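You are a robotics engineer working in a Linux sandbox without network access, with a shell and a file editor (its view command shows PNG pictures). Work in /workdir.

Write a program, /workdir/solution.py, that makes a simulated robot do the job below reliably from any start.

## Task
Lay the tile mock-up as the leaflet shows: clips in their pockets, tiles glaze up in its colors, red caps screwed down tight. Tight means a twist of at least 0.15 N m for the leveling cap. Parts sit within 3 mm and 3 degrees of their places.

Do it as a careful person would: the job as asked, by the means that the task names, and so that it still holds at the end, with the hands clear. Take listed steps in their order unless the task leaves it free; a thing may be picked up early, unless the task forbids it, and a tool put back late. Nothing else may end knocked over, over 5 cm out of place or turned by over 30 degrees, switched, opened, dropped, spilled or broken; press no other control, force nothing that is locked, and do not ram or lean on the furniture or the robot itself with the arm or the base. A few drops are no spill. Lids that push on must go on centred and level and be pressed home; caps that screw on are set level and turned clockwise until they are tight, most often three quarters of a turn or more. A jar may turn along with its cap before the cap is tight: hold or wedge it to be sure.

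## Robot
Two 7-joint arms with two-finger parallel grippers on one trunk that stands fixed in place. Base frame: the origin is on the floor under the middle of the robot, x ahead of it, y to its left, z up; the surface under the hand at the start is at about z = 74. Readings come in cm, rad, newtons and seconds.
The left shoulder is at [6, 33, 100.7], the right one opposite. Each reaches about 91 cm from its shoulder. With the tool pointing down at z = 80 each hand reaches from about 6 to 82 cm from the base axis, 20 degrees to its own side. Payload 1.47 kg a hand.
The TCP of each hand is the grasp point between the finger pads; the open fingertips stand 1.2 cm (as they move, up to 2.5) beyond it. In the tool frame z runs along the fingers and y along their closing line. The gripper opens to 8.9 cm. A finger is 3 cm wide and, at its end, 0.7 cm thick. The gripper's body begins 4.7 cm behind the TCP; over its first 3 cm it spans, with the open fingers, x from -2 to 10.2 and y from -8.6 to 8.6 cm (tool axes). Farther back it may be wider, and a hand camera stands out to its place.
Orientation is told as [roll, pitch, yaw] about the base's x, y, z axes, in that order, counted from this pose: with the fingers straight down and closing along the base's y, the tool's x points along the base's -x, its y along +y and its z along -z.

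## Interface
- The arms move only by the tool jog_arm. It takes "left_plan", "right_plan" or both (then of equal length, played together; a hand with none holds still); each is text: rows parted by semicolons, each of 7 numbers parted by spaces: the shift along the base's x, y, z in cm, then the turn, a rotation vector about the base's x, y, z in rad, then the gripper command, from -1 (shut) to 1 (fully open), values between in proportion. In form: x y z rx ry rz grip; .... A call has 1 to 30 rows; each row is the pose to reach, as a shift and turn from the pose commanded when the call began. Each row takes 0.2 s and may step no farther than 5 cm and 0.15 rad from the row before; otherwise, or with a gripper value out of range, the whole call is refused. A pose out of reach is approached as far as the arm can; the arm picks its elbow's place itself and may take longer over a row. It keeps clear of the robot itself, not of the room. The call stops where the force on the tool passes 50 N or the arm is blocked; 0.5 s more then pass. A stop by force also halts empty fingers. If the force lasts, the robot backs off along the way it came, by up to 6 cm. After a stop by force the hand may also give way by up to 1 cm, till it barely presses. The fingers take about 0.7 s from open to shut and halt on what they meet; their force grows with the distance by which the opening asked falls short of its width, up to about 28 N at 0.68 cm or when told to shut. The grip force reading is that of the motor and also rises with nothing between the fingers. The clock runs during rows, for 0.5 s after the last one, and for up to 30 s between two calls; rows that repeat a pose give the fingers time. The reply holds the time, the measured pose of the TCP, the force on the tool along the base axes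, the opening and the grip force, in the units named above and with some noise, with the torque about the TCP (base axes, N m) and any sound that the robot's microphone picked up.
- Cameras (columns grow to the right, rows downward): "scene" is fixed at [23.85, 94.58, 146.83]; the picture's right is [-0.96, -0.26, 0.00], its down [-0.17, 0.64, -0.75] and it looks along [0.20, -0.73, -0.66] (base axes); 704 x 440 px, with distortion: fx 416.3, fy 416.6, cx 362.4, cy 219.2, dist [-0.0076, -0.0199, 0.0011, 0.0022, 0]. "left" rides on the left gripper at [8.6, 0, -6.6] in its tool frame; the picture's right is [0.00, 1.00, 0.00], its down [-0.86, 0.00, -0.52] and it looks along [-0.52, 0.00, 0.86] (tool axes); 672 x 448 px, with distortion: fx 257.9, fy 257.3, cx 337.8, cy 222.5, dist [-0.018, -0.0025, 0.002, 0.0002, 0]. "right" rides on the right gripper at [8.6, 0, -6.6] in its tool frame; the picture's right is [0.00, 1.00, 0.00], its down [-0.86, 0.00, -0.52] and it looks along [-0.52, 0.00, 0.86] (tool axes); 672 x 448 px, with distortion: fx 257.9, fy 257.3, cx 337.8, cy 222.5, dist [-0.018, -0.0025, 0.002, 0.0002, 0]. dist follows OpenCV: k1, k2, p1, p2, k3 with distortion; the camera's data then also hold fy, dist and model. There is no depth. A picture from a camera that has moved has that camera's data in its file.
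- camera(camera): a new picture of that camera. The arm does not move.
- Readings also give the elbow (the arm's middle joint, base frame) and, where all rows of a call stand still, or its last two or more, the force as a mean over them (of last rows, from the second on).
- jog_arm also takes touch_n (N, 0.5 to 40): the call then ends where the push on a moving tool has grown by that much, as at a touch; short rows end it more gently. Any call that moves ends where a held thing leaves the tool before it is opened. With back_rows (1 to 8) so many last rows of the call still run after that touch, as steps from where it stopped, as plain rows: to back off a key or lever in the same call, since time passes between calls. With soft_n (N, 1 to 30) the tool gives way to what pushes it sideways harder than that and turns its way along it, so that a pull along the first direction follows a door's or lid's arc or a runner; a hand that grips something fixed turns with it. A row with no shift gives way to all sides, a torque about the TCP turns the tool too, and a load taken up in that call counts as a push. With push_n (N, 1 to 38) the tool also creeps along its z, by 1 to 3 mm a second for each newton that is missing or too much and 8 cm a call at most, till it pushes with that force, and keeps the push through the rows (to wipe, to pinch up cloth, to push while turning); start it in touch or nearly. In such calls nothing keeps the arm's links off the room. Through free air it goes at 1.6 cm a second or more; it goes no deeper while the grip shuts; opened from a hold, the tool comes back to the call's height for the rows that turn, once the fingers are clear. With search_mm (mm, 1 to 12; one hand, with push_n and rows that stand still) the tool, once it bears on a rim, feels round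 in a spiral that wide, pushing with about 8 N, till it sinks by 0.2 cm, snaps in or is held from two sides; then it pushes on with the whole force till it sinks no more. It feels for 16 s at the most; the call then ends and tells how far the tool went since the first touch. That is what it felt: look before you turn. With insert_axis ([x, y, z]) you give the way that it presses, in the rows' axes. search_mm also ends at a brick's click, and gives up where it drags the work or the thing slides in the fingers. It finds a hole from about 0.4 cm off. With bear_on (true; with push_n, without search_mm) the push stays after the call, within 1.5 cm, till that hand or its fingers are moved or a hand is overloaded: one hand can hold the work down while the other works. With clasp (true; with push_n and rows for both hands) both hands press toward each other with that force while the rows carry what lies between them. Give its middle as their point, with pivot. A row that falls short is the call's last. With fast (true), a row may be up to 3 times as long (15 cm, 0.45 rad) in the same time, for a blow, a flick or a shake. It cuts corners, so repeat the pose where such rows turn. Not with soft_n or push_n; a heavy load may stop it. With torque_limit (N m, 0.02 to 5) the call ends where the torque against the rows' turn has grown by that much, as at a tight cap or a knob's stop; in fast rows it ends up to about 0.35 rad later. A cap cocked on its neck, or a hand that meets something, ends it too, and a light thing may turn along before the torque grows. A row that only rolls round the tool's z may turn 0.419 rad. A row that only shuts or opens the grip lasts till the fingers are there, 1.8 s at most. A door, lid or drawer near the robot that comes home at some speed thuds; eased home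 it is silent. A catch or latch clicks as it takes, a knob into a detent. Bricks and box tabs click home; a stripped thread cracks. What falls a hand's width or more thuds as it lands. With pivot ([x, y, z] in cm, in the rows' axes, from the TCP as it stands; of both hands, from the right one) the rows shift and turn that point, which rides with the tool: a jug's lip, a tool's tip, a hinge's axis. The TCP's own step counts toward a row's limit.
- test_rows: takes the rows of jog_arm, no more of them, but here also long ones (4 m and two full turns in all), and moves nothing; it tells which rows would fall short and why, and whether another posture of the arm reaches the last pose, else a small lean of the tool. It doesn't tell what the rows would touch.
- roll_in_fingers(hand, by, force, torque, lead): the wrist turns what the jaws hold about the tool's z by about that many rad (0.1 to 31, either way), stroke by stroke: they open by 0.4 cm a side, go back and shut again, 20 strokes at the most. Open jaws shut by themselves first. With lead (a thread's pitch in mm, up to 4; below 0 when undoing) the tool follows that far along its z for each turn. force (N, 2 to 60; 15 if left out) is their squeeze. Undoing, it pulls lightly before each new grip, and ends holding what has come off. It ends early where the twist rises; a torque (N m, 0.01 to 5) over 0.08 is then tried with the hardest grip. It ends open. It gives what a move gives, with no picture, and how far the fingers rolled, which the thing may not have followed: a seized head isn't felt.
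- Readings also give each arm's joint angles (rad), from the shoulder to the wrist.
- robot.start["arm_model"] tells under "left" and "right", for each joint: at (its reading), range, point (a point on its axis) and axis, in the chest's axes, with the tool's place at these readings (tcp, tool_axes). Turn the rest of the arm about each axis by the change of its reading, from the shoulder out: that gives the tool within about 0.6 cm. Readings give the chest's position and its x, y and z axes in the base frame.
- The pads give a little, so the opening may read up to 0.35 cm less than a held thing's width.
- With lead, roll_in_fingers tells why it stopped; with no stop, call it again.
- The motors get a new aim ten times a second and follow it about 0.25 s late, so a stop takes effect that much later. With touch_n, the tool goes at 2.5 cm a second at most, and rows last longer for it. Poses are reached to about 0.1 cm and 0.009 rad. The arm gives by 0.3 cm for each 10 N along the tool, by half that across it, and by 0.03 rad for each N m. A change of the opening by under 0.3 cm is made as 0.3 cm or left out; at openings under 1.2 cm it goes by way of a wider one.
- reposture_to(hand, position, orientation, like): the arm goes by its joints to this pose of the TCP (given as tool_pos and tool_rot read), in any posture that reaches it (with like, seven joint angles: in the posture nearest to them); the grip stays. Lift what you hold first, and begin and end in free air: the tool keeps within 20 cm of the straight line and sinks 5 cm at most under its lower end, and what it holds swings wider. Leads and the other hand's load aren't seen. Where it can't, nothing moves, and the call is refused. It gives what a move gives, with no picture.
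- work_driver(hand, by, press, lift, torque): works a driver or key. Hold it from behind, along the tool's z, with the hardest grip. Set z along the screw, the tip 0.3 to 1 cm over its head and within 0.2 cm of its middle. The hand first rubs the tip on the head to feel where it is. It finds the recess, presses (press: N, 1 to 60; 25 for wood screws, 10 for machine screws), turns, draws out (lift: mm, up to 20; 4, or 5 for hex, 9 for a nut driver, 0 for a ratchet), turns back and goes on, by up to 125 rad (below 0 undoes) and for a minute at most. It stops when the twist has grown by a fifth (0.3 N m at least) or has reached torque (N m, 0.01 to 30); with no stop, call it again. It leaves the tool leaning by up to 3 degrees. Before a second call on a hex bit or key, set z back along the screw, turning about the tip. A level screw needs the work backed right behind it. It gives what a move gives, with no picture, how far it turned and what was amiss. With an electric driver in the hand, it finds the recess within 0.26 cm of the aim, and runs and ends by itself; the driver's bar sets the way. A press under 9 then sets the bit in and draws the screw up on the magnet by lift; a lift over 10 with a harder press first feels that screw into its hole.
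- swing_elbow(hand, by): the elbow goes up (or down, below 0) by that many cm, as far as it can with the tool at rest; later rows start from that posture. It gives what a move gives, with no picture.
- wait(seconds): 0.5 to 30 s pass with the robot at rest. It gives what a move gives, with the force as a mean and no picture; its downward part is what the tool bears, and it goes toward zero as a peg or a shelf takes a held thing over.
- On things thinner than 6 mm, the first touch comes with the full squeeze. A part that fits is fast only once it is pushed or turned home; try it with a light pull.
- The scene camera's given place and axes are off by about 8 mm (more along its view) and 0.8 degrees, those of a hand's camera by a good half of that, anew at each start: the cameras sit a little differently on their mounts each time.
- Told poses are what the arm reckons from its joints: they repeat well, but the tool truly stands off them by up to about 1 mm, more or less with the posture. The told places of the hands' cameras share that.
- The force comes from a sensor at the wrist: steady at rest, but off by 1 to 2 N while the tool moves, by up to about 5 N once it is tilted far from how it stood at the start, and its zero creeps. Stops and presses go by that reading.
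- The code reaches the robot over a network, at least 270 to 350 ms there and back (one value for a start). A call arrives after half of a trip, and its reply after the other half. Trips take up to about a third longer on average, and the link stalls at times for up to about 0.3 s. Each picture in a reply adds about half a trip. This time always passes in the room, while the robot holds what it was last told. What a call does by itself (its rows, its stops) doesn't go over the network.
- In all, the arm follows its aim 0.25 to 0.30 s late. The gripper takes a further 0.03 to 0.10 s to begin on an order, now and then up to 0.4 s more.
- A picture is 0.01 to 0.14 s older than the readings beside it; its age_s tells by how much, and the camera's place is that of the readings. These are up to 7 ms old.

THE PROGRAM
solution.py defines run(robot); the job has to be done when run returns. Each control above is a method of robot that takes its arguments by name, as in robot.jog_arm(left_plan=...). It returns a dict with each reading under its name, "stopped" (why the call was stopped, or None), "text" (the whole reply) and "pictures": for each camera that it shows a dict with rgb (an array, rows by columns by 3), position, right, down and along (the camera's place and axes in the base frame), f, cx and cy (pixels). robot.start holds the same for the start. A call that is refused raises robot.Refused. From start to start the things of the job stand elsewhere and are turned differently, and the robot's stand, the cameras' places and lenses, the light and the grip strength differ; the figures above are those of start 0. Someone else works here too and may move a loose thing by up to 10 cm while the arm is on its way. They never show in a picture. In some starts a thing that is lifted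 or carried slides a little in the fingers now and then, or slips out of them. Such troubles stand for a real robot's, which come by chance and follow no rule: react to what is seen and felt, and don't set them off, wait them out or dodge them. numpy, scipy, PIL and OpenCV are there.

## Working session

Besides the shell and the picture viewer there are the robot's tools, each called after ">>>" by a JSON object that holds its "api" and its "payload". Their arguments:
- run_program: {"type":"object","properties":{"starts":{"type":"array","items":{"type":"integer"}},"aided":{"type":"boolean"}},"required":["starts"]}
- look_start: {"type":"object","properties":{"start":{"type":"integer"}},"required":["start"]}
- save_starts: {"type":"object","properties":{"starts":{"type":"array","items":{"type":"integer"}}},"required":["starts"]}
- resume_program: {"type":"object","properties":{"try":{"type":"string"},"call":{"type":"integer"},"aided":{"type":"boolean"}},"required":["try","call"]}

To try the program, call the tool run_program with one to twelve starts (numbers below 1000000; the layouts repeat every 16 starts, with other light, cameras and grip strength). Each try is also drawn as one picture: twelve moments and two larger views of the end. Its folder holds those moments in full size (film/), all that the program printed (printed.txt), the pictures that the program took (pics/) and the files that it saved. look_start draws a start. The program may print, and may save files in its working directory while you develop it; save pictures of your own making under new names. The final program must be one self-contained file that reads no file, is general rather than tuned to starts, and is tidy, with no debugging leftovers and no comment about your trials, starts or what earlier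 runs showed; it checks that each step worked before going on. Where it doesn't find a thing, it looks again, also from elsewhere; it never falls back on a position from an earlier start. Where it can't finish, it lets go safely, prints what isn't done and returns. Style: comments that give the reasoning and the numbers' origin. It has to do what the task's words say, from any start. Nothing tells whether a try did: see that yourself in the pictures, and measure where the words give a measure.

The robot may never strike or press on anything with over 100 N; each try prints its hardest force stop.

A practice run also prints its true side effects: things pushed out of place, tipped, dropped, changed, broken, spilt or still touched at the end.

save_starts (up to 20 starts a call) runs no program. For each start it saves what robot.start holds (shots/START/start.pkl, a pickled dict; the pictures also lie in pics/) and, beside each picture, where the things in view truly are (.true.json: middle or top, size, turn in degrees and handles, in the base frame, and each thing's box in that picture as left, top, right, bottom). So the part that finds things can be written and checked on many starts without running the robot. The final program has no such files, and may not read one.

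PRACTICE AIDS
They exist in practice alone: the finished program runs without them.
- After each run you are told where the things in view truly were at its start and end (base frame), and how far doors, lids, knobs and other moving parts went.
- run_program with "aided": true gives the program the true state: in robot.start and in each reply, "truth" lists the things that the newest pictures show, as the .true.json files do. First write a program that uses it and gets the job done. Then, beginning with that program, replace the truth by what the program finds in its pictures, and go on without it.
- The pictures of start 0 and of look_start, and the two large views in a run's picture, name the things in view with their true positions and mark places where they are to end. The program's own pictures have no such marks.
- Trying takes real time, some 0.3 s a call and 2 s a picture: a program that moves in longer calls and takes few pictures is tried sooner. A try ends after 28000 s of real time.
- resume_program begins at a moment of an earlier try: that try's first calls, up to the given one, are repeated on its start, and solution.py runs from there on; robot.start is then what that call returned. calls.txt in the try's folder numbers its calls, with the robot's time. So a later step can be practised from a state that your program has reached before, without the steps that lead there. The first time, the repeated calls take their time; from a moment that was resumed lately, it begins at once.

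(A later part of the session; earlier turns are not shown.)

```bash
cd /workdir && cat src/a_head.py src/b_vision.py
```

```text
"""Lay the tile mock-up as its leaflet shows: clips, four rows of tiles, caps.

Lengths are in cm, angles in rad, forces in N, and places in the base frame unless said
otherwise. The file runs from the things' shapes over seeing and moving to the job itself.
"""
import math
from collections import namedtuple
from itertools import islice, product

import cv2
import numpy as np
from scipy.spatial.transform import Rotation

# --------------------------------------------------------------------------------------
# Geometry
# --------------------------------------------------------------------------------------

UP = np.array([0.0, 0.0, 1.0])


def turn(vector):
    """Rotation matrix of a rotation vector."""
    return cv2.Rodrigues(np.asarray(vector, float))[0]


def turn_vector(matrix):
    return Rotation.from_matrix(matrix).as_rotvec()


def wrap(angle, period=2 * math.pi):
    return (angle + period / 2) % period - period / 2


def ramp(value, zero, one):
    """Rises from 0 at value == zero to 1 at value == one."""
    return np.clip((value - zero) / (one - zero), 0, 1)


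def norm(vector):
    return np.linalg.norm(vector, axis=-1)


def unit(vector):
    return vector / norm(vector)


class Pose:
    """A frame: its axes (the columns of R) and its origin t."""

    def __init__(self, t=(0, 0, 0), R=np.eye(3)):
        self.t, self.R = np.array(t, float), R

    @staticmethod
    def level(x, y, z, yaw=0.0):
        return Pose((x, y, z), turn(yaw * UP))

    def __call__(self, points):
        return np.asarray(points) @ self.R.T + self.t

    def local(self, points):
        return (np.asarray(points) - self.t) @ self.R

    def __mul__(self, other):
        return Pose(self(other.t), self.R @ other.R)

    def inverse(self):
        return Pose(-self.t @ self.R, self.R.T)

    def shifted(self, shift):
        return Pose(self.t + shift, self.R)

    def nudged(self, step):
        """Shifted by step[:3] and turned by step[3:], both in the frame's own axes."""
        return self * Pose(step[:3], turn(step[3:]))

    @property
    def yaw(self):
        """Read off the y axis, which stays level when a part or the tool leans."""
        return math.atan2(-self.R[0, 1], self.R[1, 1])

    @property
    def tilt(self):
        return math.acos(min(1.0, self.R[2, 2]))


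def mean_pose(poses):
    return Pose(np.mean([pose.t for pose in poses], 0),
                Rotation.from_matrix([pose.R for pose in poses]).mean().as_matrix())


def box(half_x, half_y, bottom, top):
    return np.array(list(product((-half_x, half_x), (-half_y, half_y), (bottom, top))))


def circle(radius, z, count=24):
    angle = np.arange(count) * 2 * math.pi / count
    return np.c_[radius * np.cos(angle), radius * np.sin(angle), np.full(count, z)]


# --------------------------------------------------------------------------------------
# The things of the job. Their sizes were measured with the hand cameras and by touch.
# --------------------------------------------------------------------------------------

TABLE_GUESS = 74.0                  # as the task tells it; the fingers then feel it out

# The board's frame lies on the floor of its cells, in the middle of the tile field, with
# x to the right and y away from the label.
BOARD_FLOOR = 1.4                   # floor over the table
BOARD_X, BOARD_FRONT, BOARD_BACK = 17.0, -13.7, 12.5
LABEL_X, LABEL_FRONT, LABEL_BACK = 7.5, -13.4, -11.8
RIB_HEIGHT, RIB_HALF = 0.4, 0.167   # ridges in the 0.5 cm joints, triangular in section
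POCKET_HALF, POCKET_DEPTH = (1.55, 1.75), 0.4
POCKETS = ((-3.9, 5.5), (11.6, 5.5), (-11.6, -5.5), (3.9, -5.5))
RIBS = ([((-15.3, y), (15.3, y)) for y in (-5.5, 0.0, 5.5)]
        + [((x, y - 2.6), (x, y + 2.6)) for y in (8.25, -2.75) for x in (-7.75, 7.75)]
        + [((0.0, y - 2.6), (0.0, y + 2.6)) for y in (2.75, -8.25)])

# The leaflet's steps 3 to 6: one row each, from the back of the board to its label. The
# half tiles of a row come first, while the fingers still have room at their ends.
ROWS = ((("yellow", -11.625, 8.25), ("orange", 11.625, 8.25), ("white", 0.0, 8.25)),
        (("white", -7.75, 2.75), ("teal", 7.75, 2.75)),
        (("orange", -11.625, -2.75), ("yellow", 11.625, -2.75), ("teal", 0.0, -2.75)),
        (("teal", -7.75, -8.25), ("white", 7.75, -8.25)))

# A part's frame lies in the middle of its underside, with x along a tile or a clip's stem.
TILE_HEIGHT, TILE_HALF_WIDTH = 1.0, 2.5
TILE_HALF_LENGTH = {"white": 7.5, "teal": 7.5, "orange": 3.625, "yellow": 3.625}
GLAZE_INSET, GLAZE_DEPTH = 0.03, 0.13       # the colour ends on the tile's rounded edge
PLATE_HALF, PLATE_HEIGHT = (1.5, 1.7), 0.38
STEM_HALF, CLIP_HEIGHT = (0.65, 0.18), 3.9
CAP_FLANGE, CAP_BODY, CAP_BORE = 2.07, 1.45, 0.72       # radii
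CAP_RIM, CAP_CONE, CAP_HEIGHT = 0.35, 0.75, 2.7         # heights
STOCK = {"clip": 4, "white": 3, "teal": 3, "orange": 2, "yellow": 2, "cap": 4}

# Each shape is a list of convex pieces, given by their corners.
SHAPES = {kind: [box(half, TILE_HALF_WIDTH, 0, TILE_HEIGHT)]
          for kind, half in TILE_HALF_LENGTH.items()}
SHAPES["clip"] = [box(*PLATE_HALF, 0, PLATE_HEIGHT), box(*STEM_HALF, 0, CLIP_HEIGHT)]
SHAPES["cap"] = [np.r_[circle(CAP_FLANGE, 0), circle(CAP_FLANGE, CAP_RIM),
                       circle(CAP_BODY, CAP_CONE)],
                 np.r_[circle(CAP_BODY, 0), circle(CAP_BODY, CAP_HEIGHT)]]

# The leaflet is an A3 sheet on a stand. Its frame lies on the table under the middle of
# its lower edge, with x pointing to the back.
SHEET_WIDTH, SHEET_HEIGHT, SHEET_LEAN = 42.0, 29.7, math.radians(30)
SHEET = Pose((0, 0, 0.4), turn((0, SHEET_LEAN, 0)))


class Part:
    def __init__(self, kind, pose, score=1.0, distance=0.0):
        self.kind, self.pose = kind, pose
        self.score, self.distance = score, distance     # how well, from how far it was seen

    def pieces(self):
        return [self.pose(piece) for piece in SHAPES[self.kind]]


def finger_length(opening):
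    """How far the fingertips stand beyond the TCP.

    The fingers swing on 5.5 cm links, which gives the 1.2 cm (open) to 2.5 cm of the data.
    """
    return 2.5 - 5.5 + math.sqrt(5.5 ** 2 - (opening / 2 - 0.9) ** 2)


def finger_pieces(opening):
    """The fingers, their links and the palm in the tool's frame, as its camera sees them."""
    tip, half = finger_length(opening), opening / 2
    pad = [(half, tip), (half + 0.8, tip), (half, tip - 4.2), (half + 1.5, tip - 4.2)]
    link = [(half, tip - 4.0), (half + 1.6, tip - 3.6), (half + 3.3, tip - 5.5),
            (half + 3.3, -6.0), (half - 1.0, -6.0)]
    return [np.array([(x, side * y, z) for y, z in outline for x in (-1.55, 1.55)])
            for outline in (pad, link) for side in (-1, 1)] + [box(3.8, 4.0, -5.2, -4.6)]


# --------------------------------------------------------------------------------------
# Pictures
# --------------------------------------------------------------------------------------

# Mixes of red, green and blue in which a thing is brighter than what lies round it.
CONTRAST = {"grey": (0.33, 0.34, 0.33), "white": (0, 0.2, 0.8), "clip": (0, 0.2, 0.8),
            "teal": (-1, 0.5, 0.5), "orange": (1, -1, 0), "yellow": (0.3, 0.7, -1),
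            "cap": (0.7, -1.4, 0.4), "bore": (1, 0, 0), "board": (-1.4, 0, 1.6)}


def sample(image, pixels):
    """The image's values at an array of pixel places; 0 outside it."""
    shape = pixels.shape[:-1]
    grid = np.float32(pixels).reshape(shape[0], -1, 2)
    return cv2.remap(image, grid, None, cv2.INTER_LINEAR).reshape(shape + image.shape[2:])


def fill_hull(mask, pixels, value=1):
    hull = cv2.convexHull(np.int32(np.round(pixels * 8)))
    cv2.fillConvexPoly(mask, hull, value, shift=3)


def grown(mask, pixels):
    kernel = cv2.getStructuringElement(cv2.MORPH_ELLIPSE, (2 * pixels + 1, 2 * pixels + 1))
    return cv2.dilate(mask, kernel)


def told_pose(picture):
    axes = np.array([picture[name] for name in ("right", "down", "along")], float)
    return Pose(picture["position"], Rotation.from_matrix(axes.T).as_matrix())


class Camera:
    """What has been learnt about one camera in this start."""

    def __init__(self):
        self.mount = np.zeros(6)    # how it sits off its told pose, as for Pose.nudged
        self.calibrated = False
        self.wood = None            # the table's tint in its pictures


class View:
    """One picture and the camera's model. tool, opening and load belong to a hand's camera."""

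    def __init__(self, picture, camera, tool=None, opening=None, load=()):
        self.camera, self.tool, self.opening, self.load = camera, tool, opening, load
        self.told = told_pose(picture)
        self.pose = self.told.nudged(camera.mount)
        self.focal = np.array([picture["f"], picture.get("fy", picture["f"])])
        self.centre = np.array([picture["cx"], picture["cy"]])
        self.dist = np.array(picture.get("dist", np.zeros(5)), float)
        self.rgb = cv2.GaussianBlur(np.float32(picture["rgb"]), (0, 0), 0.6)
        self.channels = {}

    def project(self, points):
        local = self.pose.local(points)
        # The lens's polynomial folds back far outside the picture, so rays are held in.
        flat = local[..., :2] / np.maximum(local[..., 2:], 1e-3)
        flat /= np.maximum(1, norm(flat) / 2.4)[..., None]
        x, y = flat[..., 0], flat[..., 1]
        k1, k2, p1, p2, k3 = self.dist
        r2 = x * x + y * y
        radial = 1 + r2 * (k1 + r2 * (k2 + r2 * k3))
        bent = np.stack([x * radial + 2 * p1 * x * y + p2 * (r2 + 2 * x * x),
                         y * radial + 2 * p2 * x * y + p1 * (r2 + 2 * y * y)], -1)
        return bent * self.focal + self.centre

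    def channel(self, name):
        if name not in self.channels:
            self.channels[name] = self.rgb @ np.float32(CONTRAST[name])
        return self.channels[name]

    def clear(self, pieces=(), hide_load=True):
        """1 where the picture shows neither the fingers, their load nor the convex pieces."""
        mask = np.zeros(self.rgb.shape[:2], np.uint8)
        if self.tool is not None:
            for piece in finger_pieces(self.opening):
                fill_hull(mask, self.project(self.tool(piece)))
            # A mount that is still unknown, some 0.6 cm off, moves the fingers by 18 px.
            mask = grown(mask, 1 if self.camera.calibrated else 18)
        for piece in (*pieces, *(self.load if hide_load else ())):
            if self.pose.local(piece)[:, 2].max() > 0:
                fill_hull(mask, self.project(piece))
        mask[[0, -1]] = mask[:, [0, -1]] = 1
        return np.float32(1 - grown(mask, 1))


class Plan:
    """A view laid flat onto the level plane at height z: rows run along y, columns along x."""

    def __init__(self, view, low, high, z, step, pieces=()):
        self.view, self.low, self.z, self.step = view, np.array(low, float), z, step
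        x, y = np.meshgrid(*(np.arange(a, b, step) for a, b in zip(low, high)))
        self.points = np.dstack([x, y, np.full_like(x, z)])
        pixels = view.project(self.points)
        self.rgb = sample(view.rgb, pixels)
        self.sight = view, view.clear(pieces)
        self.seen = np.float32(sample(self.sight[1], pixels) > 0.99)

    def cells(self, points):
        """Where points off the plane appear on it, in columns and rows."""
        eye = self.view.pose.t
        scale = (eye[2] - self.z) / np.maximum(eye[2] - points[..., 2:], 0.5)
        return ((eye + (points - eye) * scale)[..., :2] - self.low) / self.step

    def covered(self, pieces):
        mask = np.zeros(self.seen.shape, np.uint8)
        for piece in pieces:
            fill_hull(mask, self.cells(piece))
        return mask


def tint(rgb):
    """Log ratios red to green and blue to green, which hardly change with the light's level."""
    log = np.log(rgb + 4)
    return log[..., [0, 2]] - log[..., 1:2]


# --------------------------------------------------------------------------------------
# Fitting a known shape to the edges in a picture
# --------------------------------------------------------------------------------------

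# Points on a thing's edges, the edges' directions, and the ways to their brighter side.
Edges = namedtuple("Edges", "points along bright channel")
# Of the edge points in_view, the picture bears out a count, and so a share.
Fit = namedtuple("Fit", "pose share count in_view")


def straight_edge(start, end, bright, channel, spacing=0.5):
    start, end = np.array(start, float), np.array(end, float)
    count = max(2, round(norm(end - start) / spacing))
    points = start + np.outer((np.arange(count) + 0.5) / count, end - start)
    return Edges(points, np.tile((end - start) / norm(end - start), (count, 1)),
                 np.tile(np.array(bright, float), (count, 1)), np.full(count, channel, "U8"))


def rectangle_edges(half_x, half_y, z, channel, spacing=0.5, hole=False):
    """The four sides, each with its outward direction. The rounded corners are left out."""
    for outward in np.array([(1, 0, 0), (0, 1, 0), (-1, 0, 0), (0, -1, 0)], float):
        middle = outward * (half_x, half_y, 0) + z * UP
        half = np.cross(UP, outward) * (half_x - 0.25, half_y - 0.25, 0)
        bright = outward if hole else -outward
        yield straight_edge(middle - half, middle + half, bright, channel, spacing), outward


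def round_edge(radius, z, channel, hole=False):
    points = circle(radius, z, 40)
    outward = points * (1, 1, 0) / radius
    return Edges(points, np.cross(UP, outward), outward if hole else -outward,
                 np.full(len(points), channel, "U8"))


def joined(edges):
    return Edges(*map(np.concatenate, zip(*edges)))


def some(edges, keep):
    return Edges(*(field[keep] for field in edges))


def placed(edges, pose):
    return Edges(pose(edges.points), edges.along @ pose.R.T, edges.bright @ pose.R.T,
                 edges.channel)


def behind(points, eye, piece, margin=0.12):
    """Which points lie within a convex piece's outline, as seen from the eye."""
    def flat(p):
        return np.float32((p - eye)[:, :2] / np.maximum(eye[2] - p[:, 2:], 0.5))
    corners = cv2.convexHull(flat(piece))[:, 0]
    sides = np.roll(corners, -1, 0) - corners
    inward = sides[:, ::-1] * (-1, 1) / (norm(sides)[:, None] + 1e-9)
    return ((flat(points)[:, None] - corners) * inward).sum(2).min(1) > -margin / eye[2]


def part_edges(kind, eye):
    """The edges of a part that show clearly from the eye; all in the part's frame."""
    if kind == "clip":
        # The stem takes on the colour of what it stands on, so only the plate is used.
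        # The plate's own sides may look white or dark, which matters from nearby.
        plate = joined(side for side, outward in rectangle_edges(*PLATE_HALF, PLATE_HEIGHT, kind, 0.2)
                       if norm(eye) > 28 or (eye - side.points[0]) @ outward < 0.15 * eye[2])
        return some(plate, ~behind(plate.points, eye, SHAPES[kind][1]))
    if kind == "cap":
        foot, top = round_edge(CAP_FLANGE, 0, kind), round_edge(CAP_BODY, CAP_HEIGHT, kind)
< truncated lines 361-562 >
...se None


# --------------------------------------------------------------------------------------
# Searching a picture for the board, the leaflet and the parts
# --------------------------------------------------------------------------------------

WORKSPACE = ((12.0, -72.0), (102.0, 82.0))      # what the arms can get at, and some more


def correlate(image, kernel):
    return cv2.filter2D(image, -1, kernel, borderType=cv2.BORDER_CONSTANT)


def search_board(view, floor, laid=(), others=()):
    """Matches a drawing of the board, in every turn, to the view. Returns (score, pose)."""
    step, size = 0.4, 113
    plan = Plan(view, *WORKSPACE, floor, step, others)

    def lines(grey, seen):
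        log = np.log(grey + 10) * seen
        near, far = (cv2.GaussianBlur(log, (0, 0), s) / (cv2.GaussianBlur(seen, (0, 0), s) + 1e-3)
                     for s in (1, 4))
        return np.clip(near - far, -0.3, 0.3) * seen

    def cells(points):
        return np.asarray(points)[:, :2] * 4 / step + 2 * size - 0.5

    # Drawn four times as fine, in the things' rough grey levels.
    drawing = np.full((4 * size, 4 * size), 150, np.float32)
    inside = np.zeros_like(drawing)
    fill_hull(inside, cells(list(product((-BOARD_X, BOARD_X), (BOARD_FRONT, BOARD_BACK)))))
    fill_hull(drawing, cells(list(product((-LABEL_X, LABEL_X), (LABEL_FRONT, LABEL_BACK)))), 185)
    for ends in RIBS:
        fill_hull(drawing, cells(np.vstack([box(0.2, 0.2, 0, 0) + (*end, 0) for end in ends])), 50)
    for pocket in POCKETS:
        fill_hull(drawing, cells(box(*POCKET_HALF, 0, 0) + (*pocket, 0)), 45)
    greys = {"clip": 190, "white": 210, "teal": 90, "orange": 120, "yellow": 140, "cap": 70}
    for part in laid:
        fill_hull(drawing, cells(part.pieces()[0]), greys[part.kind])
    drawing, inside = (cv2.resize(image, (size, size), interpolation=cv2.INTER_AREA)
                       for image in (drawing, inside))
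    pattern = lines(drawing, inside)
    picture = lines(plan.rgb.mean(2), plan.seen)
    best = (0.0, None)
    for degrees in range(0, 360, 3):
        matrix = cv2.getRotationMatrix2D((size // 2, size // 2), -degrees, 1)
        kernel, area = (cv2.warpAffine(image, matrix, (size, size)) for image in (pattern, inside))
        # A normalised correlation that counts unseen parts of the board against a match.
        energy = np.maximum(correlate(picture ** 2, area), 0.1 * (kernel ** 2).sum())
        score = correlate(picture, kernel) / np.sqrt(energy * (kernel ** 2).sum())
        cell = np.unravel_index(score.argmax(), score.shape)
        if score[cell] > best[0]:
            best = (float(score[cell]), Pose.level(*plan.points[cell], math.radians(degrees)))
    return best


def leaflet_pattern():
    """Points on the sheet, in the leaflet's frame, and how light the print is there."""
    print_ = np.ones((298, 421), np.float32)        # mm, from the sheet's lower left corner
    step = np.array([(46, 246), (119, 231), (103, 186), (31, 201)])
    for index in range(7):
        fill_hull(print_, step + (134 * (index % 3), -87.5 * (index // 3)), 0.65 if index else 0.4)
    fill_hull(print_, np.array([(173, 87), (265, 69), (246, 12), (153, 31)]), 0.4)
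    print_[10:80, 299:388] = 0.4                    # the view from above
    print_[274:292, 14:203] = 0.6                   # the title
    across, up = (a.ravel() for a in np.meshgrid(np.arange(6, 420, 17), np.arange(5, 297, 17)))
    points = SHEET(np.c_[np.zeros(len(up)), SHEET_WIDTH / 2 - across / 10, up / 10])
    return points, cv2.GaussianBlur(print_, (0, 0), 4)[up, across]


def search_leaflet(views, table, near=None):
    """Matches the leaflet's print to the views. Returns (score, pose).

    Without a pose to look near, it is sought all over the table, facing the robot.
    """
    points, shades = leaflet_pattern()
    images = [(view, cv2.GaussianBlur(np.log(view.channel("white") + 10), (0, 0), 1.5),
               view.clear()) for view in views]

    def scores(places):
        cos, sin = np.cos(places[:, 2:]), np.sin(places[:, 2:])
        x, y, z = points.T
        world = np.dstack([places[:, :1] + cos * x - sin * y, places[:, 1:2] + sin * x + cos * y,
                           table + z + 0 * cos])
        total = np.zeros(len(places))
        for view, image, clear in images:
            pixels = view.project(world)
            seen = sample(clear, pixels) > 0.99
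            count = seen.sum(1, keepdims=True) + 1e-6
            a, b = ((v - (v * seen).sum(1, keepdims=True) / count) * seen
                    for v in (sample(image, pixels), shades))
            match = (a * b).sum(1) / np.sqrt((a * a).sum(1) * (b * b).sum(1) + 1e-6)
            total += match * np.sqrt(count[:, 0] / len(points))
        return total / len(images)

    if near is None:
        grid = product(np.arange(50, 100, 1.5), np.arange(-30, 45, 1.5), np.arange(-0.5, 0.6, 0.1))
        places = np.array(list(grid))
        places = places[np.argsort(np.concatenate(
            [scores(chunk) for chunk in np.array_split(places, 20)]))[-8:]]
    else:
        places = np.array([[*near.t[:2], near.yaw]])
    moves = np.array(list(product((-1, 0, 1), repeat=3))) * (1, 1, 0.06)
    for size in (1, 0.6, 0.4, 0.25, 0.15, 0.1):
        trials = places[:, None] + size * moves
        score = scores(trials.reshape(-1, 3)).reshape(len(places), -1)
        places = trials[np.arange(len(places)), score.argmax(1)]
    x, y, yaw = places[score.max(1).argmax()]
    return float(score.max()), Pose.level(x, y, table, yaw)


def leaflet_pieces(pose):
    """The sheet in strips (the lens bends its long edges), with the stand behind it."""
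    strips = []
    for y, z in product(np.arange(-3, 3) * SHEET_WIDTH / 6, np.arange(4) * SHEET_HEIGHT / 4):
        front = SHEET(box(0.3, SHEET_WIDTH / 12 + 0.3, z - 0.4, z + SHEET_HEIGHT / 4 + 0.3)
                      + (0, y + SHEET_WIDTH / 12, 0))
        strips.append(pose(np.r_[front, front * (1, 1, 0) + (3, 0, 0)]))
    return strips


def wood_tint(view, board):
    """The table's tint, from a band round the board, where most of what shows is table."""
    plan = Plan(view, board.t[:2] - (14, 40), board.t[:2] + (14, 40), board.t[2] - BOARD_FLOOR, 0.5)
    beside = (np.abs(board.local(plan.points)[..., :2]) > (BOARD_X + 2, 15)).any(2)
    return np.median(tint(plan.rgb[beside & (plan.seen > 0)]), 0)


def colour_maps(plan, board, known=()):
    """For each kind of part, and for the table, how much each cell has its colour (0 to 1).

    The tints are taken against the table's, which cancels the camera's and the light's
    cast. Each ramp lies in the gap between two of the things' tints.
    """
    red, blue = np.moveaxis(tint(plan.rgb) - plan.view.camera.wood, -1, 0)
    light = np.log(plan.rgb[..., 1] + 4)
    seen = plan.seen > 0
    wood = seen & (abs(blue - red) < 0.1) & (abs(red) < 0.1)
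    level = np.median(light[wood]) if wood.sum() > 50 else 5.0
    lit = ramp(plan.rgb.max(2), 25, 45)     # tints of near black are only grain
    white = ramp(blue - red, 0.07, 0.17) * ramp(red, -0.45, -0.3) * ramp(light - level, -0.6, -0.3)
    # The board has the same tint as a white part; there only the lightness tells. The
    # floor's own is found by leaving out, more and more, what is lighter than it.
    local = board.local(plan.points)
    on_board = (abs(local[..., 0]) < BOARD_X + 0.5) & (abs(local[..., 1] + 0.6) < 13.6)
    grey = on_board & seen & (white > 0.5) & (plan.covered(known) == 0)
    floor = np.full_like(light, np.percentile(light[grey], 40) if grey.any() else level)
    for margin in (0.15, 0.08, 0.05):
        weight = np.float32(grey & (light < floor + margin) & (light > floor - 0.3))
        floor += (cv2.GaussianBlur((light - floor) * weight, (0, 0), 2.5 / plan.step)
                  / (cv2.GaussianBlur(weight, (0, 0), 2.5 / plan.step) + 0.02))
    white[on_board] *= ramp(light - floor, 0.05, 0.15)[on_board]
    maps = {"teal": ramp(red, -0.25, -0.42),
            "yellow": ramp(blue + red, -0.2, -0.4) * ramp(abs(red), 0.3, 0.2),
            "orange": ramp(red, 0.17, 0.28) * ramp(red, 0.78, 0.62),
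            "cap": ramp(red, 0.55, 0.72), "white": white, "clip": white}
    maps["table"] = 1 - np.max(list(maps.values()), 0)
    return {kind: np.float32(value * lit * plan.seen) for kind, value in maps.items()}


class Search(Plan):
    """The search of one view for parts that rest at a height. hidden: pieces to leave out."""

    def __init__(self, view, board, height, hidden):
        eye = view.pose.t
        # Flatter than about 25 degrees, a look tells little.
        radius = min(70, 2.1 * (eye[2] - height))
        super().__init__(view, np.maximum(WORKSPACE[0], eye[:2] - radius),
                         np.minimum(WORKSPACE[1], eye[:2] + radius), height + 0.5, 0.2, hidden)
        self.height = height
        self.maps = colour_maps(self, board)

    def masks(self, part, corner=(0, 0), shape=None):
        """The cells that must have a part's colour, and those round it that must not."""
        masks = []
        for piece in part.pieces():
            masks.append(np.zeros(shape or self.seen.shape, np.uint8))
            glazed = part.kind in TILE_HALF_LENGTH
            fill_hull(masks[-1], self.cells(piece[1::2] if glazed else piece) - corner)
        whole = np.max(masks, 0)
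        inside = masks[0] * (1 - masks[1]) if part.kind == "clip" else whole
        return inside, grown(whole, 4) - grown(whole, 1)

    def share(self, name, mask):
        """How much of the mask's cells in view have a colour; 0 if few are in view."""
        return float((self.maps[name] * mask).sum() / max((self.seen * mask).sum(), 20))

    def is_gone(self, part):
        """Whether the bare table shows where the part was."""
        inside, _ = self.masks(part)
        return (norm(part.pose.t - self.view.pose.t) < 55 and self.share("table", inside) > 0.6
                and (self.seen * inside).sum() > 0.5 * inside.sum())

    def match(self, kind, place):
        """The best match of a part's outline near a place. Returns (score, pose)."""
        colour = self.maps[kind]
        if kind in TILE_HALF_LENGTH:
            colour = np.maximum(colour, self.maps["white"])     # glare whitens a glaze
        extent = {"clip": 3.0, "cap": 5.0}.get(kind) or TILE_HALF_LENGTH[kind] + 1.5
        half, margin = round(extent / self.step) + 3, round(0.7 * extent / self.step)
        column, row = np.round((place - self.low) / self.step).astype(int)
        place = np.r_[self.low + self.step * np.array([column, row]), self.height]
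        size = 2 * (half + margin) + 1
        images = [np.pad(image, half + margin)[row:row + size, column:column + size]
                  for image in (colour, self.seen)]
        best = (0.0, None)
        for yaw in np.radians(np.arange(0, 180, {"cap": 180, "clip": 9}.get(kind, 4))):
            inside, outside = self.masks(Part(kind, Pose.level(*place, yaw)),
                                         (column - half, row - half), (2 * half + 1,) * 2)
            sums = [cv2.matchTemplate(image, np.float32(mask), cv2.TM_CCORR)
                    for mask in (inside, outside) for image in images]
            # 70 % of the part and half of its surroundings must be in view to count in full.
            score = (sums[0] / np.maximum(sums[1], 0.7 * inside.sum())
                     - sums[2] / np.maximum(sums[3], 1)) * ramp(sums[3] / outside.sum(), 0, 0.5)
            j, i = np.unravel_index(score.argmax(), score.shape)
            if score[j, i] > best[0]:
                shift = self.step * np.array([i - margin, j - margin, 0])
                best = (float(score[j, i]), Pose.level(*(place + shift), yaw))
        return best

    def has_colour(self, part):
        inside, outside = self.masks(part)
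        if part.kind not in ("white", "clip"):
            return self.share(part.kind, inside) > 0.12
        # The robot's base and the stand have the tint of white too, but they aren't lighter
        # than what is round them, or that isn't the table.
        light = [np.median(self.rgb[..., 2][mask * self.seen > 0]) if (mask * self.seen).any()
                 else 0 for mask in (inside, outside)]
        return light[0] > 1.12 * light[1] and self.share("table", outside) > 0.4 and all(
            self.share(other, inside) < 0.1 for other in ("teal", "orange", "yellow"))

    def refined(self, part):
        """The part fitted to the picture's edges, or None if they don't bear it out."""
        # A clip's plate is nearly square; only its edges tell which way the stem runs.
        turns = (0, math.pi / 2) if part.kind == "clip" else (0,)
        fit = max((fit_part([self.sight], Part(part.kind, part.pose * Pose.level(0, 0, 0, yaw)),
                            reaches=(5, 3, 2)) for yaw in turns),
                  key=lambda fit: fit.share)
        fitted = Part(part.kind, fit.pose, part.score * fit.share,
                      norm(fit.pose.t - self.view.pose.t))
        if fit.share > 0.55 and norm(fit.pose.t - part.pose.t) < 1 and self.has_colour(fitted):
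            return fitted
        return None

    def parts(self, known=()):
        """The parts that the view shows. Known ones may be hidden in part or whitened by glare."""
        found = [part for old in known if norm(old.pose.t - self.view.pose.t) < 30
                 and (part := self.refined(Part(old.kind, old.pose, min(old.score + 0.1, 0.85))))]
        for kind in STOCK:
            least, most = {"clip": (3, 45), "cap": (6, 120)}.get(kind) or (
                1.5 * TILE_HALF_LENGTH[kind], 50 * TILE_HALF_LENGTH[kind])
            width = 9 if kind == "white" else 3     # clips and streaks are too thin for tiles
            blobs = cv2.morphologyEx(np.uint8(self.maps[kind] > 0.5), cv2.MORPH_OPEN,
                                     np.ones((width, width)))
            _, _, stats, centres = cv2.connectedComponentsWithStats(blobs)
            for area, centre in zip(stats[1:, 4] * self.step ** 2, centres[1:]):
                if least < area < most:
                    score, pose = self.match(kind, self.low + centre * self.step)
                    part = score > 0.45 and self.refined(Part(kind, pose, score))
                    if part and part.score > 0.45 and part.distance < 70:
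                        found.append(part)
        # Two parts can't lie in one place; a spot of glare on a tile may pass for a clip.
        found.sort(key=lambda part: -part.score - 0.3 * (part.kind != "clip"))
        kept = []
        for part in found:
            if not any(overlap(part, other) for other in kept):
                kept.append(part)
        return kept


def overlap(a, b):
    """Whether two parts' footprints share more than a sliver."""
    outlines = [cv2.convexHull(np.float32(part.pieces()[0][:, :2])) for part in (a, b)]
    return cv2.intersectConvexConvex(*outlines)[0] > 2.0
```

```bash
cd /workdir && sed -n 180,392p src/b_vision.py
```

```text
        # The plate's own sides may look white or dark, which matters from nearby.
        plate = joined(side for side, outward in rectangle_edges(*PLATE_HALF, PLATE_HEIGHT, kind, 0.2)
                       if norm(eye) > 28 or (eye - side.points[0]) @ outward < 0.15 * eye[2])
        return some(plate, ~behind(plate.points, eye, SHAPES[kind][1]))
    if kind == "cap":
        foot, top = round_edge(CAP_FLANGE, 0, kind), round_edge(CAP_BODY, CAP_HEIGHT, kind)
        near = ((foot.points - eye) * foot.bright).sum(1) > 0
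        foot.points[~near, 2] = CAP_RIM
        return joined([some(foot, ~behind(foot.points, eye, SHAPES[kind][1])),
                       some(top, ~behind(top.points, eye, circle(CAP_FLANGE, 0))),
                       round_edge(CAP_BORE, CAP_HEIGHT, "bore", hole=True)])
    sides = []
    for side, outward in rectangle_edges(TILE_HALF_LENGTH[kind] - GLAZE_INSET,
                                         TILE_HALF_WIDTH - GLAZE_INSET, TILE_HEIGHT, kind, 0.3):
        # Where a side faces the eye, colour ends with the glaze, but white with the light.
        if (eye - side.points[0]) @ outward > 0:
            side.points[:, 2] -= GLAZE_DEPTH / (2 if kind == "white" else 1)
        sides.append(side)
    return joined(sides)


def board_edges(eye, pockets=POCKETS):
    """The ribs, empty pockets, label and outline as seen from the eye, in the board's frame."""
    edges = []
    for (start, end), side in product(RIBS, (-1, 1)):
        across = side * np.cross(UP, np.r_[np.subtract(end, start), 0])
        across /= norm(across)
        rib = straight_edge((*start, 0), (*end, 0), across, "grey", 0.8)
        # A rib's outline is its foot, or its ridge where that covers the foot.
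        ridge = (rib.points - eye) @ across * RIB_HEIGHT / (eye[2] - RIB_HEIGHT) > RIB_HALF
        rib.points[ridge, 2] = RIB_HEIGHT
        rib.points[~ridge] += RIB_HALF * across
        gaps = np.abs(rib.points[:, None, :2] - POCKETS).max(2).min(1) < 2.1
        edges.append(some(rib, ~gaps))
    for x, y in pockets:
        for side, _ in rectangle_edges(*POCKET_HALF, 0, "grey", 0.4, hole=True):
            edges.append(placed(some(side, abs(side.points[:, 1]) > 0.6), Pose((x, y, 0))))
    label = Pose((0, (LABEL_FRONT + LABEL_BACK) / 2, 0))
    for side, outward in rectangle_edges(LABEL_X, (LABEL_BACK - LABEL_FRONT) / 2, 0, "grey"):
        if outward[1] < 1:      # its back edge meets the bright trim
            edges.append(placed(side, label))
    outline = Pose((0, (BOARD_FRONT + BOARD_BACK) / 2, 0))
    for side, outward in rectangle_edges(BOARD_X, (BOARD_BACK - BOARD_FRONT) / 2, 0, "board", 1):
        side = placed(side, outline)
        if (eye - side.points[0]) @ outward < 0:
            edges.append(side)
    return joined(edges)


def trace(view, edges, clear, reach):
    """Looks across each expected edge point, reach px to either side, for the real edge.

    Returns the places found, the directions looked along, which points are in view and at
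    which of them an edge was found.
    """
    pixels = view.project(edges.points)
    along = view.project(edges.points + 0.02 * edges.along) - pixels
    along /= norm(along)[:, None] + 1e-9
    across = along[:, ::-1] * (-1, 1)
    bright = view.project(edges.points + 0.02 * edges.bright) - pixels
    across *= np.sign((bright * across).sum(1))[:, None]
    offsets = np.arange(-reach - 1, reach + 1.01, 0.25)
    line = pixels[:, None] + across[:, None] * offsets[:, None]
    free = sample(clear, line) > 0.99
    middle = len(offsets) // 2
    in_view = free[:, middle - 4:middle + 5].all(1)
    offsets = offsets[2:-2]

    def slopes(name, rows):
        profile = sum(sample(view.channel(name), line[rows] + k * along[rows, None])
                      for k in (-1, 0, 1)) / 3
        return (profile[:, 4:] - profile[:, :-4]) * (free[rows, 4:] & free[rows, :-4])

    slope = np.zeros((len(pixels), len(offsets)), np.float32)
    for name in np.unique(edges.channel):
        rows = edges.channel == name
        slope[rows] = own = slopes(name, rows)
        if name in TILE_HALF_LENGTH:    # under glare a glaze has the edge of a white one
            glare = slopes("white", rows)
            slope[rows] = np.where((glare.max(1) > 2 * own.max(1) + 4)[:, None], glare, own)
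    peak = (slope * np.exp(-0.5 * (offsets / reach) ** 2))[:, 1:-1].argmax(1) + 1
    rows = np.arange(len(peak))
    for _ in range(2):      # the weighting shifts a peak a little, so climb to the true one
        peak = np.clip(peak + np.argmax([slope[rows, peak + k] for k in (-1, 0, 1)], 0) - 1,
                       1, len(offsets) - 2)
    before, top, after = (slope[rows, peak + k] for k in (-1, 0, 1))
    fine = np.clip(0.5 * (before - after) / np.minimum(before - 2 * top + after, -1e-6), -1, 1)
    # 4 grey levels a pixel is well over the grain and the wood's own figure.
    found = in_view & (top > 4) & (top >= np.maximum(before, after))
    return pixels + across * (offsets[peak] + 0.25 * fine)[:, None], across, in_view, found


def solve(misfit, x, spread, scale):
    """Robust least squares of a misfit in pixels, with x held near 0 by a prior spread.

    Entries with a spread of 0 stay as they are.
    """
    x, free = np.array(x, float), np.flatnonzero(spread)
    prior = np.diag(np.asarray(spread, float)[free] ** -2.0)
    first = misfit(x)
    jacobian = np.stack([(misfit(x + 1e-4 * step) - first) / 1e-4
                         for step in np.eye(len(x))[free]], 1)
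    for _ in range(4):
        residual = misfit(x)
        # Neighbouring points share their errors, so each counts as good to 1 px only.
        weighted = jacobian.T / (1 + (residual / scale) ** 2) ** 2
        x[free] -= np.linalg.solve(weighted @ jacobian + prior,
                                   weighted @ residual + prior @ x[free])
    return x


def fit_edges(sights, guess, edges_from, spread, reaches=(6, 3, 2)):
    """Moves a pose, within a prior spread in its own axes, till its edges match the pictures.

    sights are pairs of a view and its mask of what is clear.
    """
    x = np.zeros(6)
    for reach in reaches:
        pose, traces = guess.nudged(x), []
        for view, clear in sights:
            edges = edges_from(pose.local(view.pose.t))
            pixels, across, in_view, found = trace(view, placed(edges, pose), clear, reach)
            traces.append((view, some(edges, in_view), pixels[in_view], across[in_view], found[in_view]))
        found = np.concatenate([found for *_, found in traces])
        if found.sum() < 8:
            return Fit(guess, 0.0, int(found.sum()), len(found))

        def misfit(step):
            pose = guess.nudged(step)
            return np.concatenate([((view.project(pose(edges.points)) - pixels) * across).sum(1)
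                                   for view, edges, pixels, across, _ in traces])[found]

        x = solve(misfit, x, spread, max(0.8, reach / 2))
    # An edge is borne out within a pixel or, from nearby, within the parts' 1 mm of play.
    play = np.concatenate([0.1 * view.focal[0] / norm(pose(edges.points) - view.pose.t)
                           for view, edges, *_ in traces])
    found[found] = abs(misfit(x)) < np.clip(play[found], 1, 2)
    # Edges that run one way would still match if the thing were shifted along them.
    across = np.concatenate([abs(edges.along[:, 0]) < 0.7 for _, edges, *_ in traces])
    shares = [found[group].mean() + 0.2 for group in (across, ~across) if group.sum() > 7]
    return Fit(guess.nudged(x), min([found.mean(), *shares]), int(found.sum()), len(found))


LYING = (0.5, 0.5, 0, 0, 0, 0.2)    # prior spread of a part that lies flat at a known height


def fit_part(sights, part, spread=LYING, reaches=(6, 3, 2)):
    spread = np.array(spread, float)
    if part.kind == "cap":
        spread[5] = 0               # it is round
    return fit_edges(sights, part.pose, lambda eye: part_edges(part.kind, eye), spread, reaches)


def fit_board(view, guess, spread, laid=(), others=(), reaches=(6, 3, 2)):
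    """laid are the parts that sit on the board, with their poses in its frame."""
    empty = [pocket for pocket in POCKETS
             if all(norm(part.pose.t[:2] - pocket) > 1 for part in laid)]

    def edges_from(eye):
        # The parts have some play, so only every other one of their points is taken.
        edges = joined([board_edges(eye, empty)] + [
            placed(some(part_edges(part.kind, part.pose.local(eye)), slice(None, None, 2)), part.pose)
            for part in laid if part.kind != "cap"])
        for piece in (piece for part in laid for piece in part.pieces()):
            lower = edges.points[:, 2] < piece[:, 2].max() - 0.3
            edges = some(edges, ~(lower & behind(edges.points, eye, piece)))
        return edges

    return fit_edges([(view, view.clear(others))], guess, edges_from, spread, reaches)


def calibrate(views, board, height_spread):
    """Finds a hand camera's mount and the board's pose from several views of the bare board.

    Each view's own fit gives the camera's pose over the board. Views that are turned
    against each other then part the mount's error from the board's place. Each view may
    also be off by the arm's own error. Returns the board's pose, or None.
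    """
    camera = views[0].camera
    traced = []
    for view in views:
        fit = fit_board(view, board, (1, 1, 1, 0.02, 0.02, 0.03), reaches=(20, 12, 6, 3, 2))
        if fit.share > 0.6 and fit.count > 80:
            edges = board_edges(fit.pose.local(view.pose.t))
            pixels, across, _, found = trace(view, placed(edges, fit.pose), view.clear(), 2)
            traced.append((view, edges.points[found], pixels[found], across[found]))
    if len(traced) < len(views) - 1:
        return None

    def misfit(x):
        parts = []
        for (view, points, pixels, across), slip in zip(traced, x[12:].reshape(-1, 3)):
            view.pose = view.told.shifted(slip).nudged(x[:6])
            parts.append(((view.project(board.nudged(x[6:12])(points)) - pixels) * across).sum(1))
        return np.concatenate(parts)

    spread = np.r_[0.5, 0.5, 1, [0.01] * 3, 2, 2, height_spread, 0, 0, 0.05,
                   [0.04] * 3 * len(traced)]
    x = np.zeros(len(spread))
    for scale in (30, 5, 1):
        x = solve(misfit, x, spread, scale)
    # Had the board been moved between the views, no mount would suit them all.
    agreed = np.median(abs(misfit(x))) < 0.45 and abs(x[12:]).max() < 0.15
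    if agreed:
        camera.mount, camera.calibrated = x[:6], True
    for view in views:
        view.pose = view.told.nudged(camera.mount)
    return board.nudged(x[6:12]) if agreed else None


# --------------------------------------------------------------------------------------
# Searching a picture for the board, the leaflet and the parts
# --------------------------------------------------------------------------------------
```

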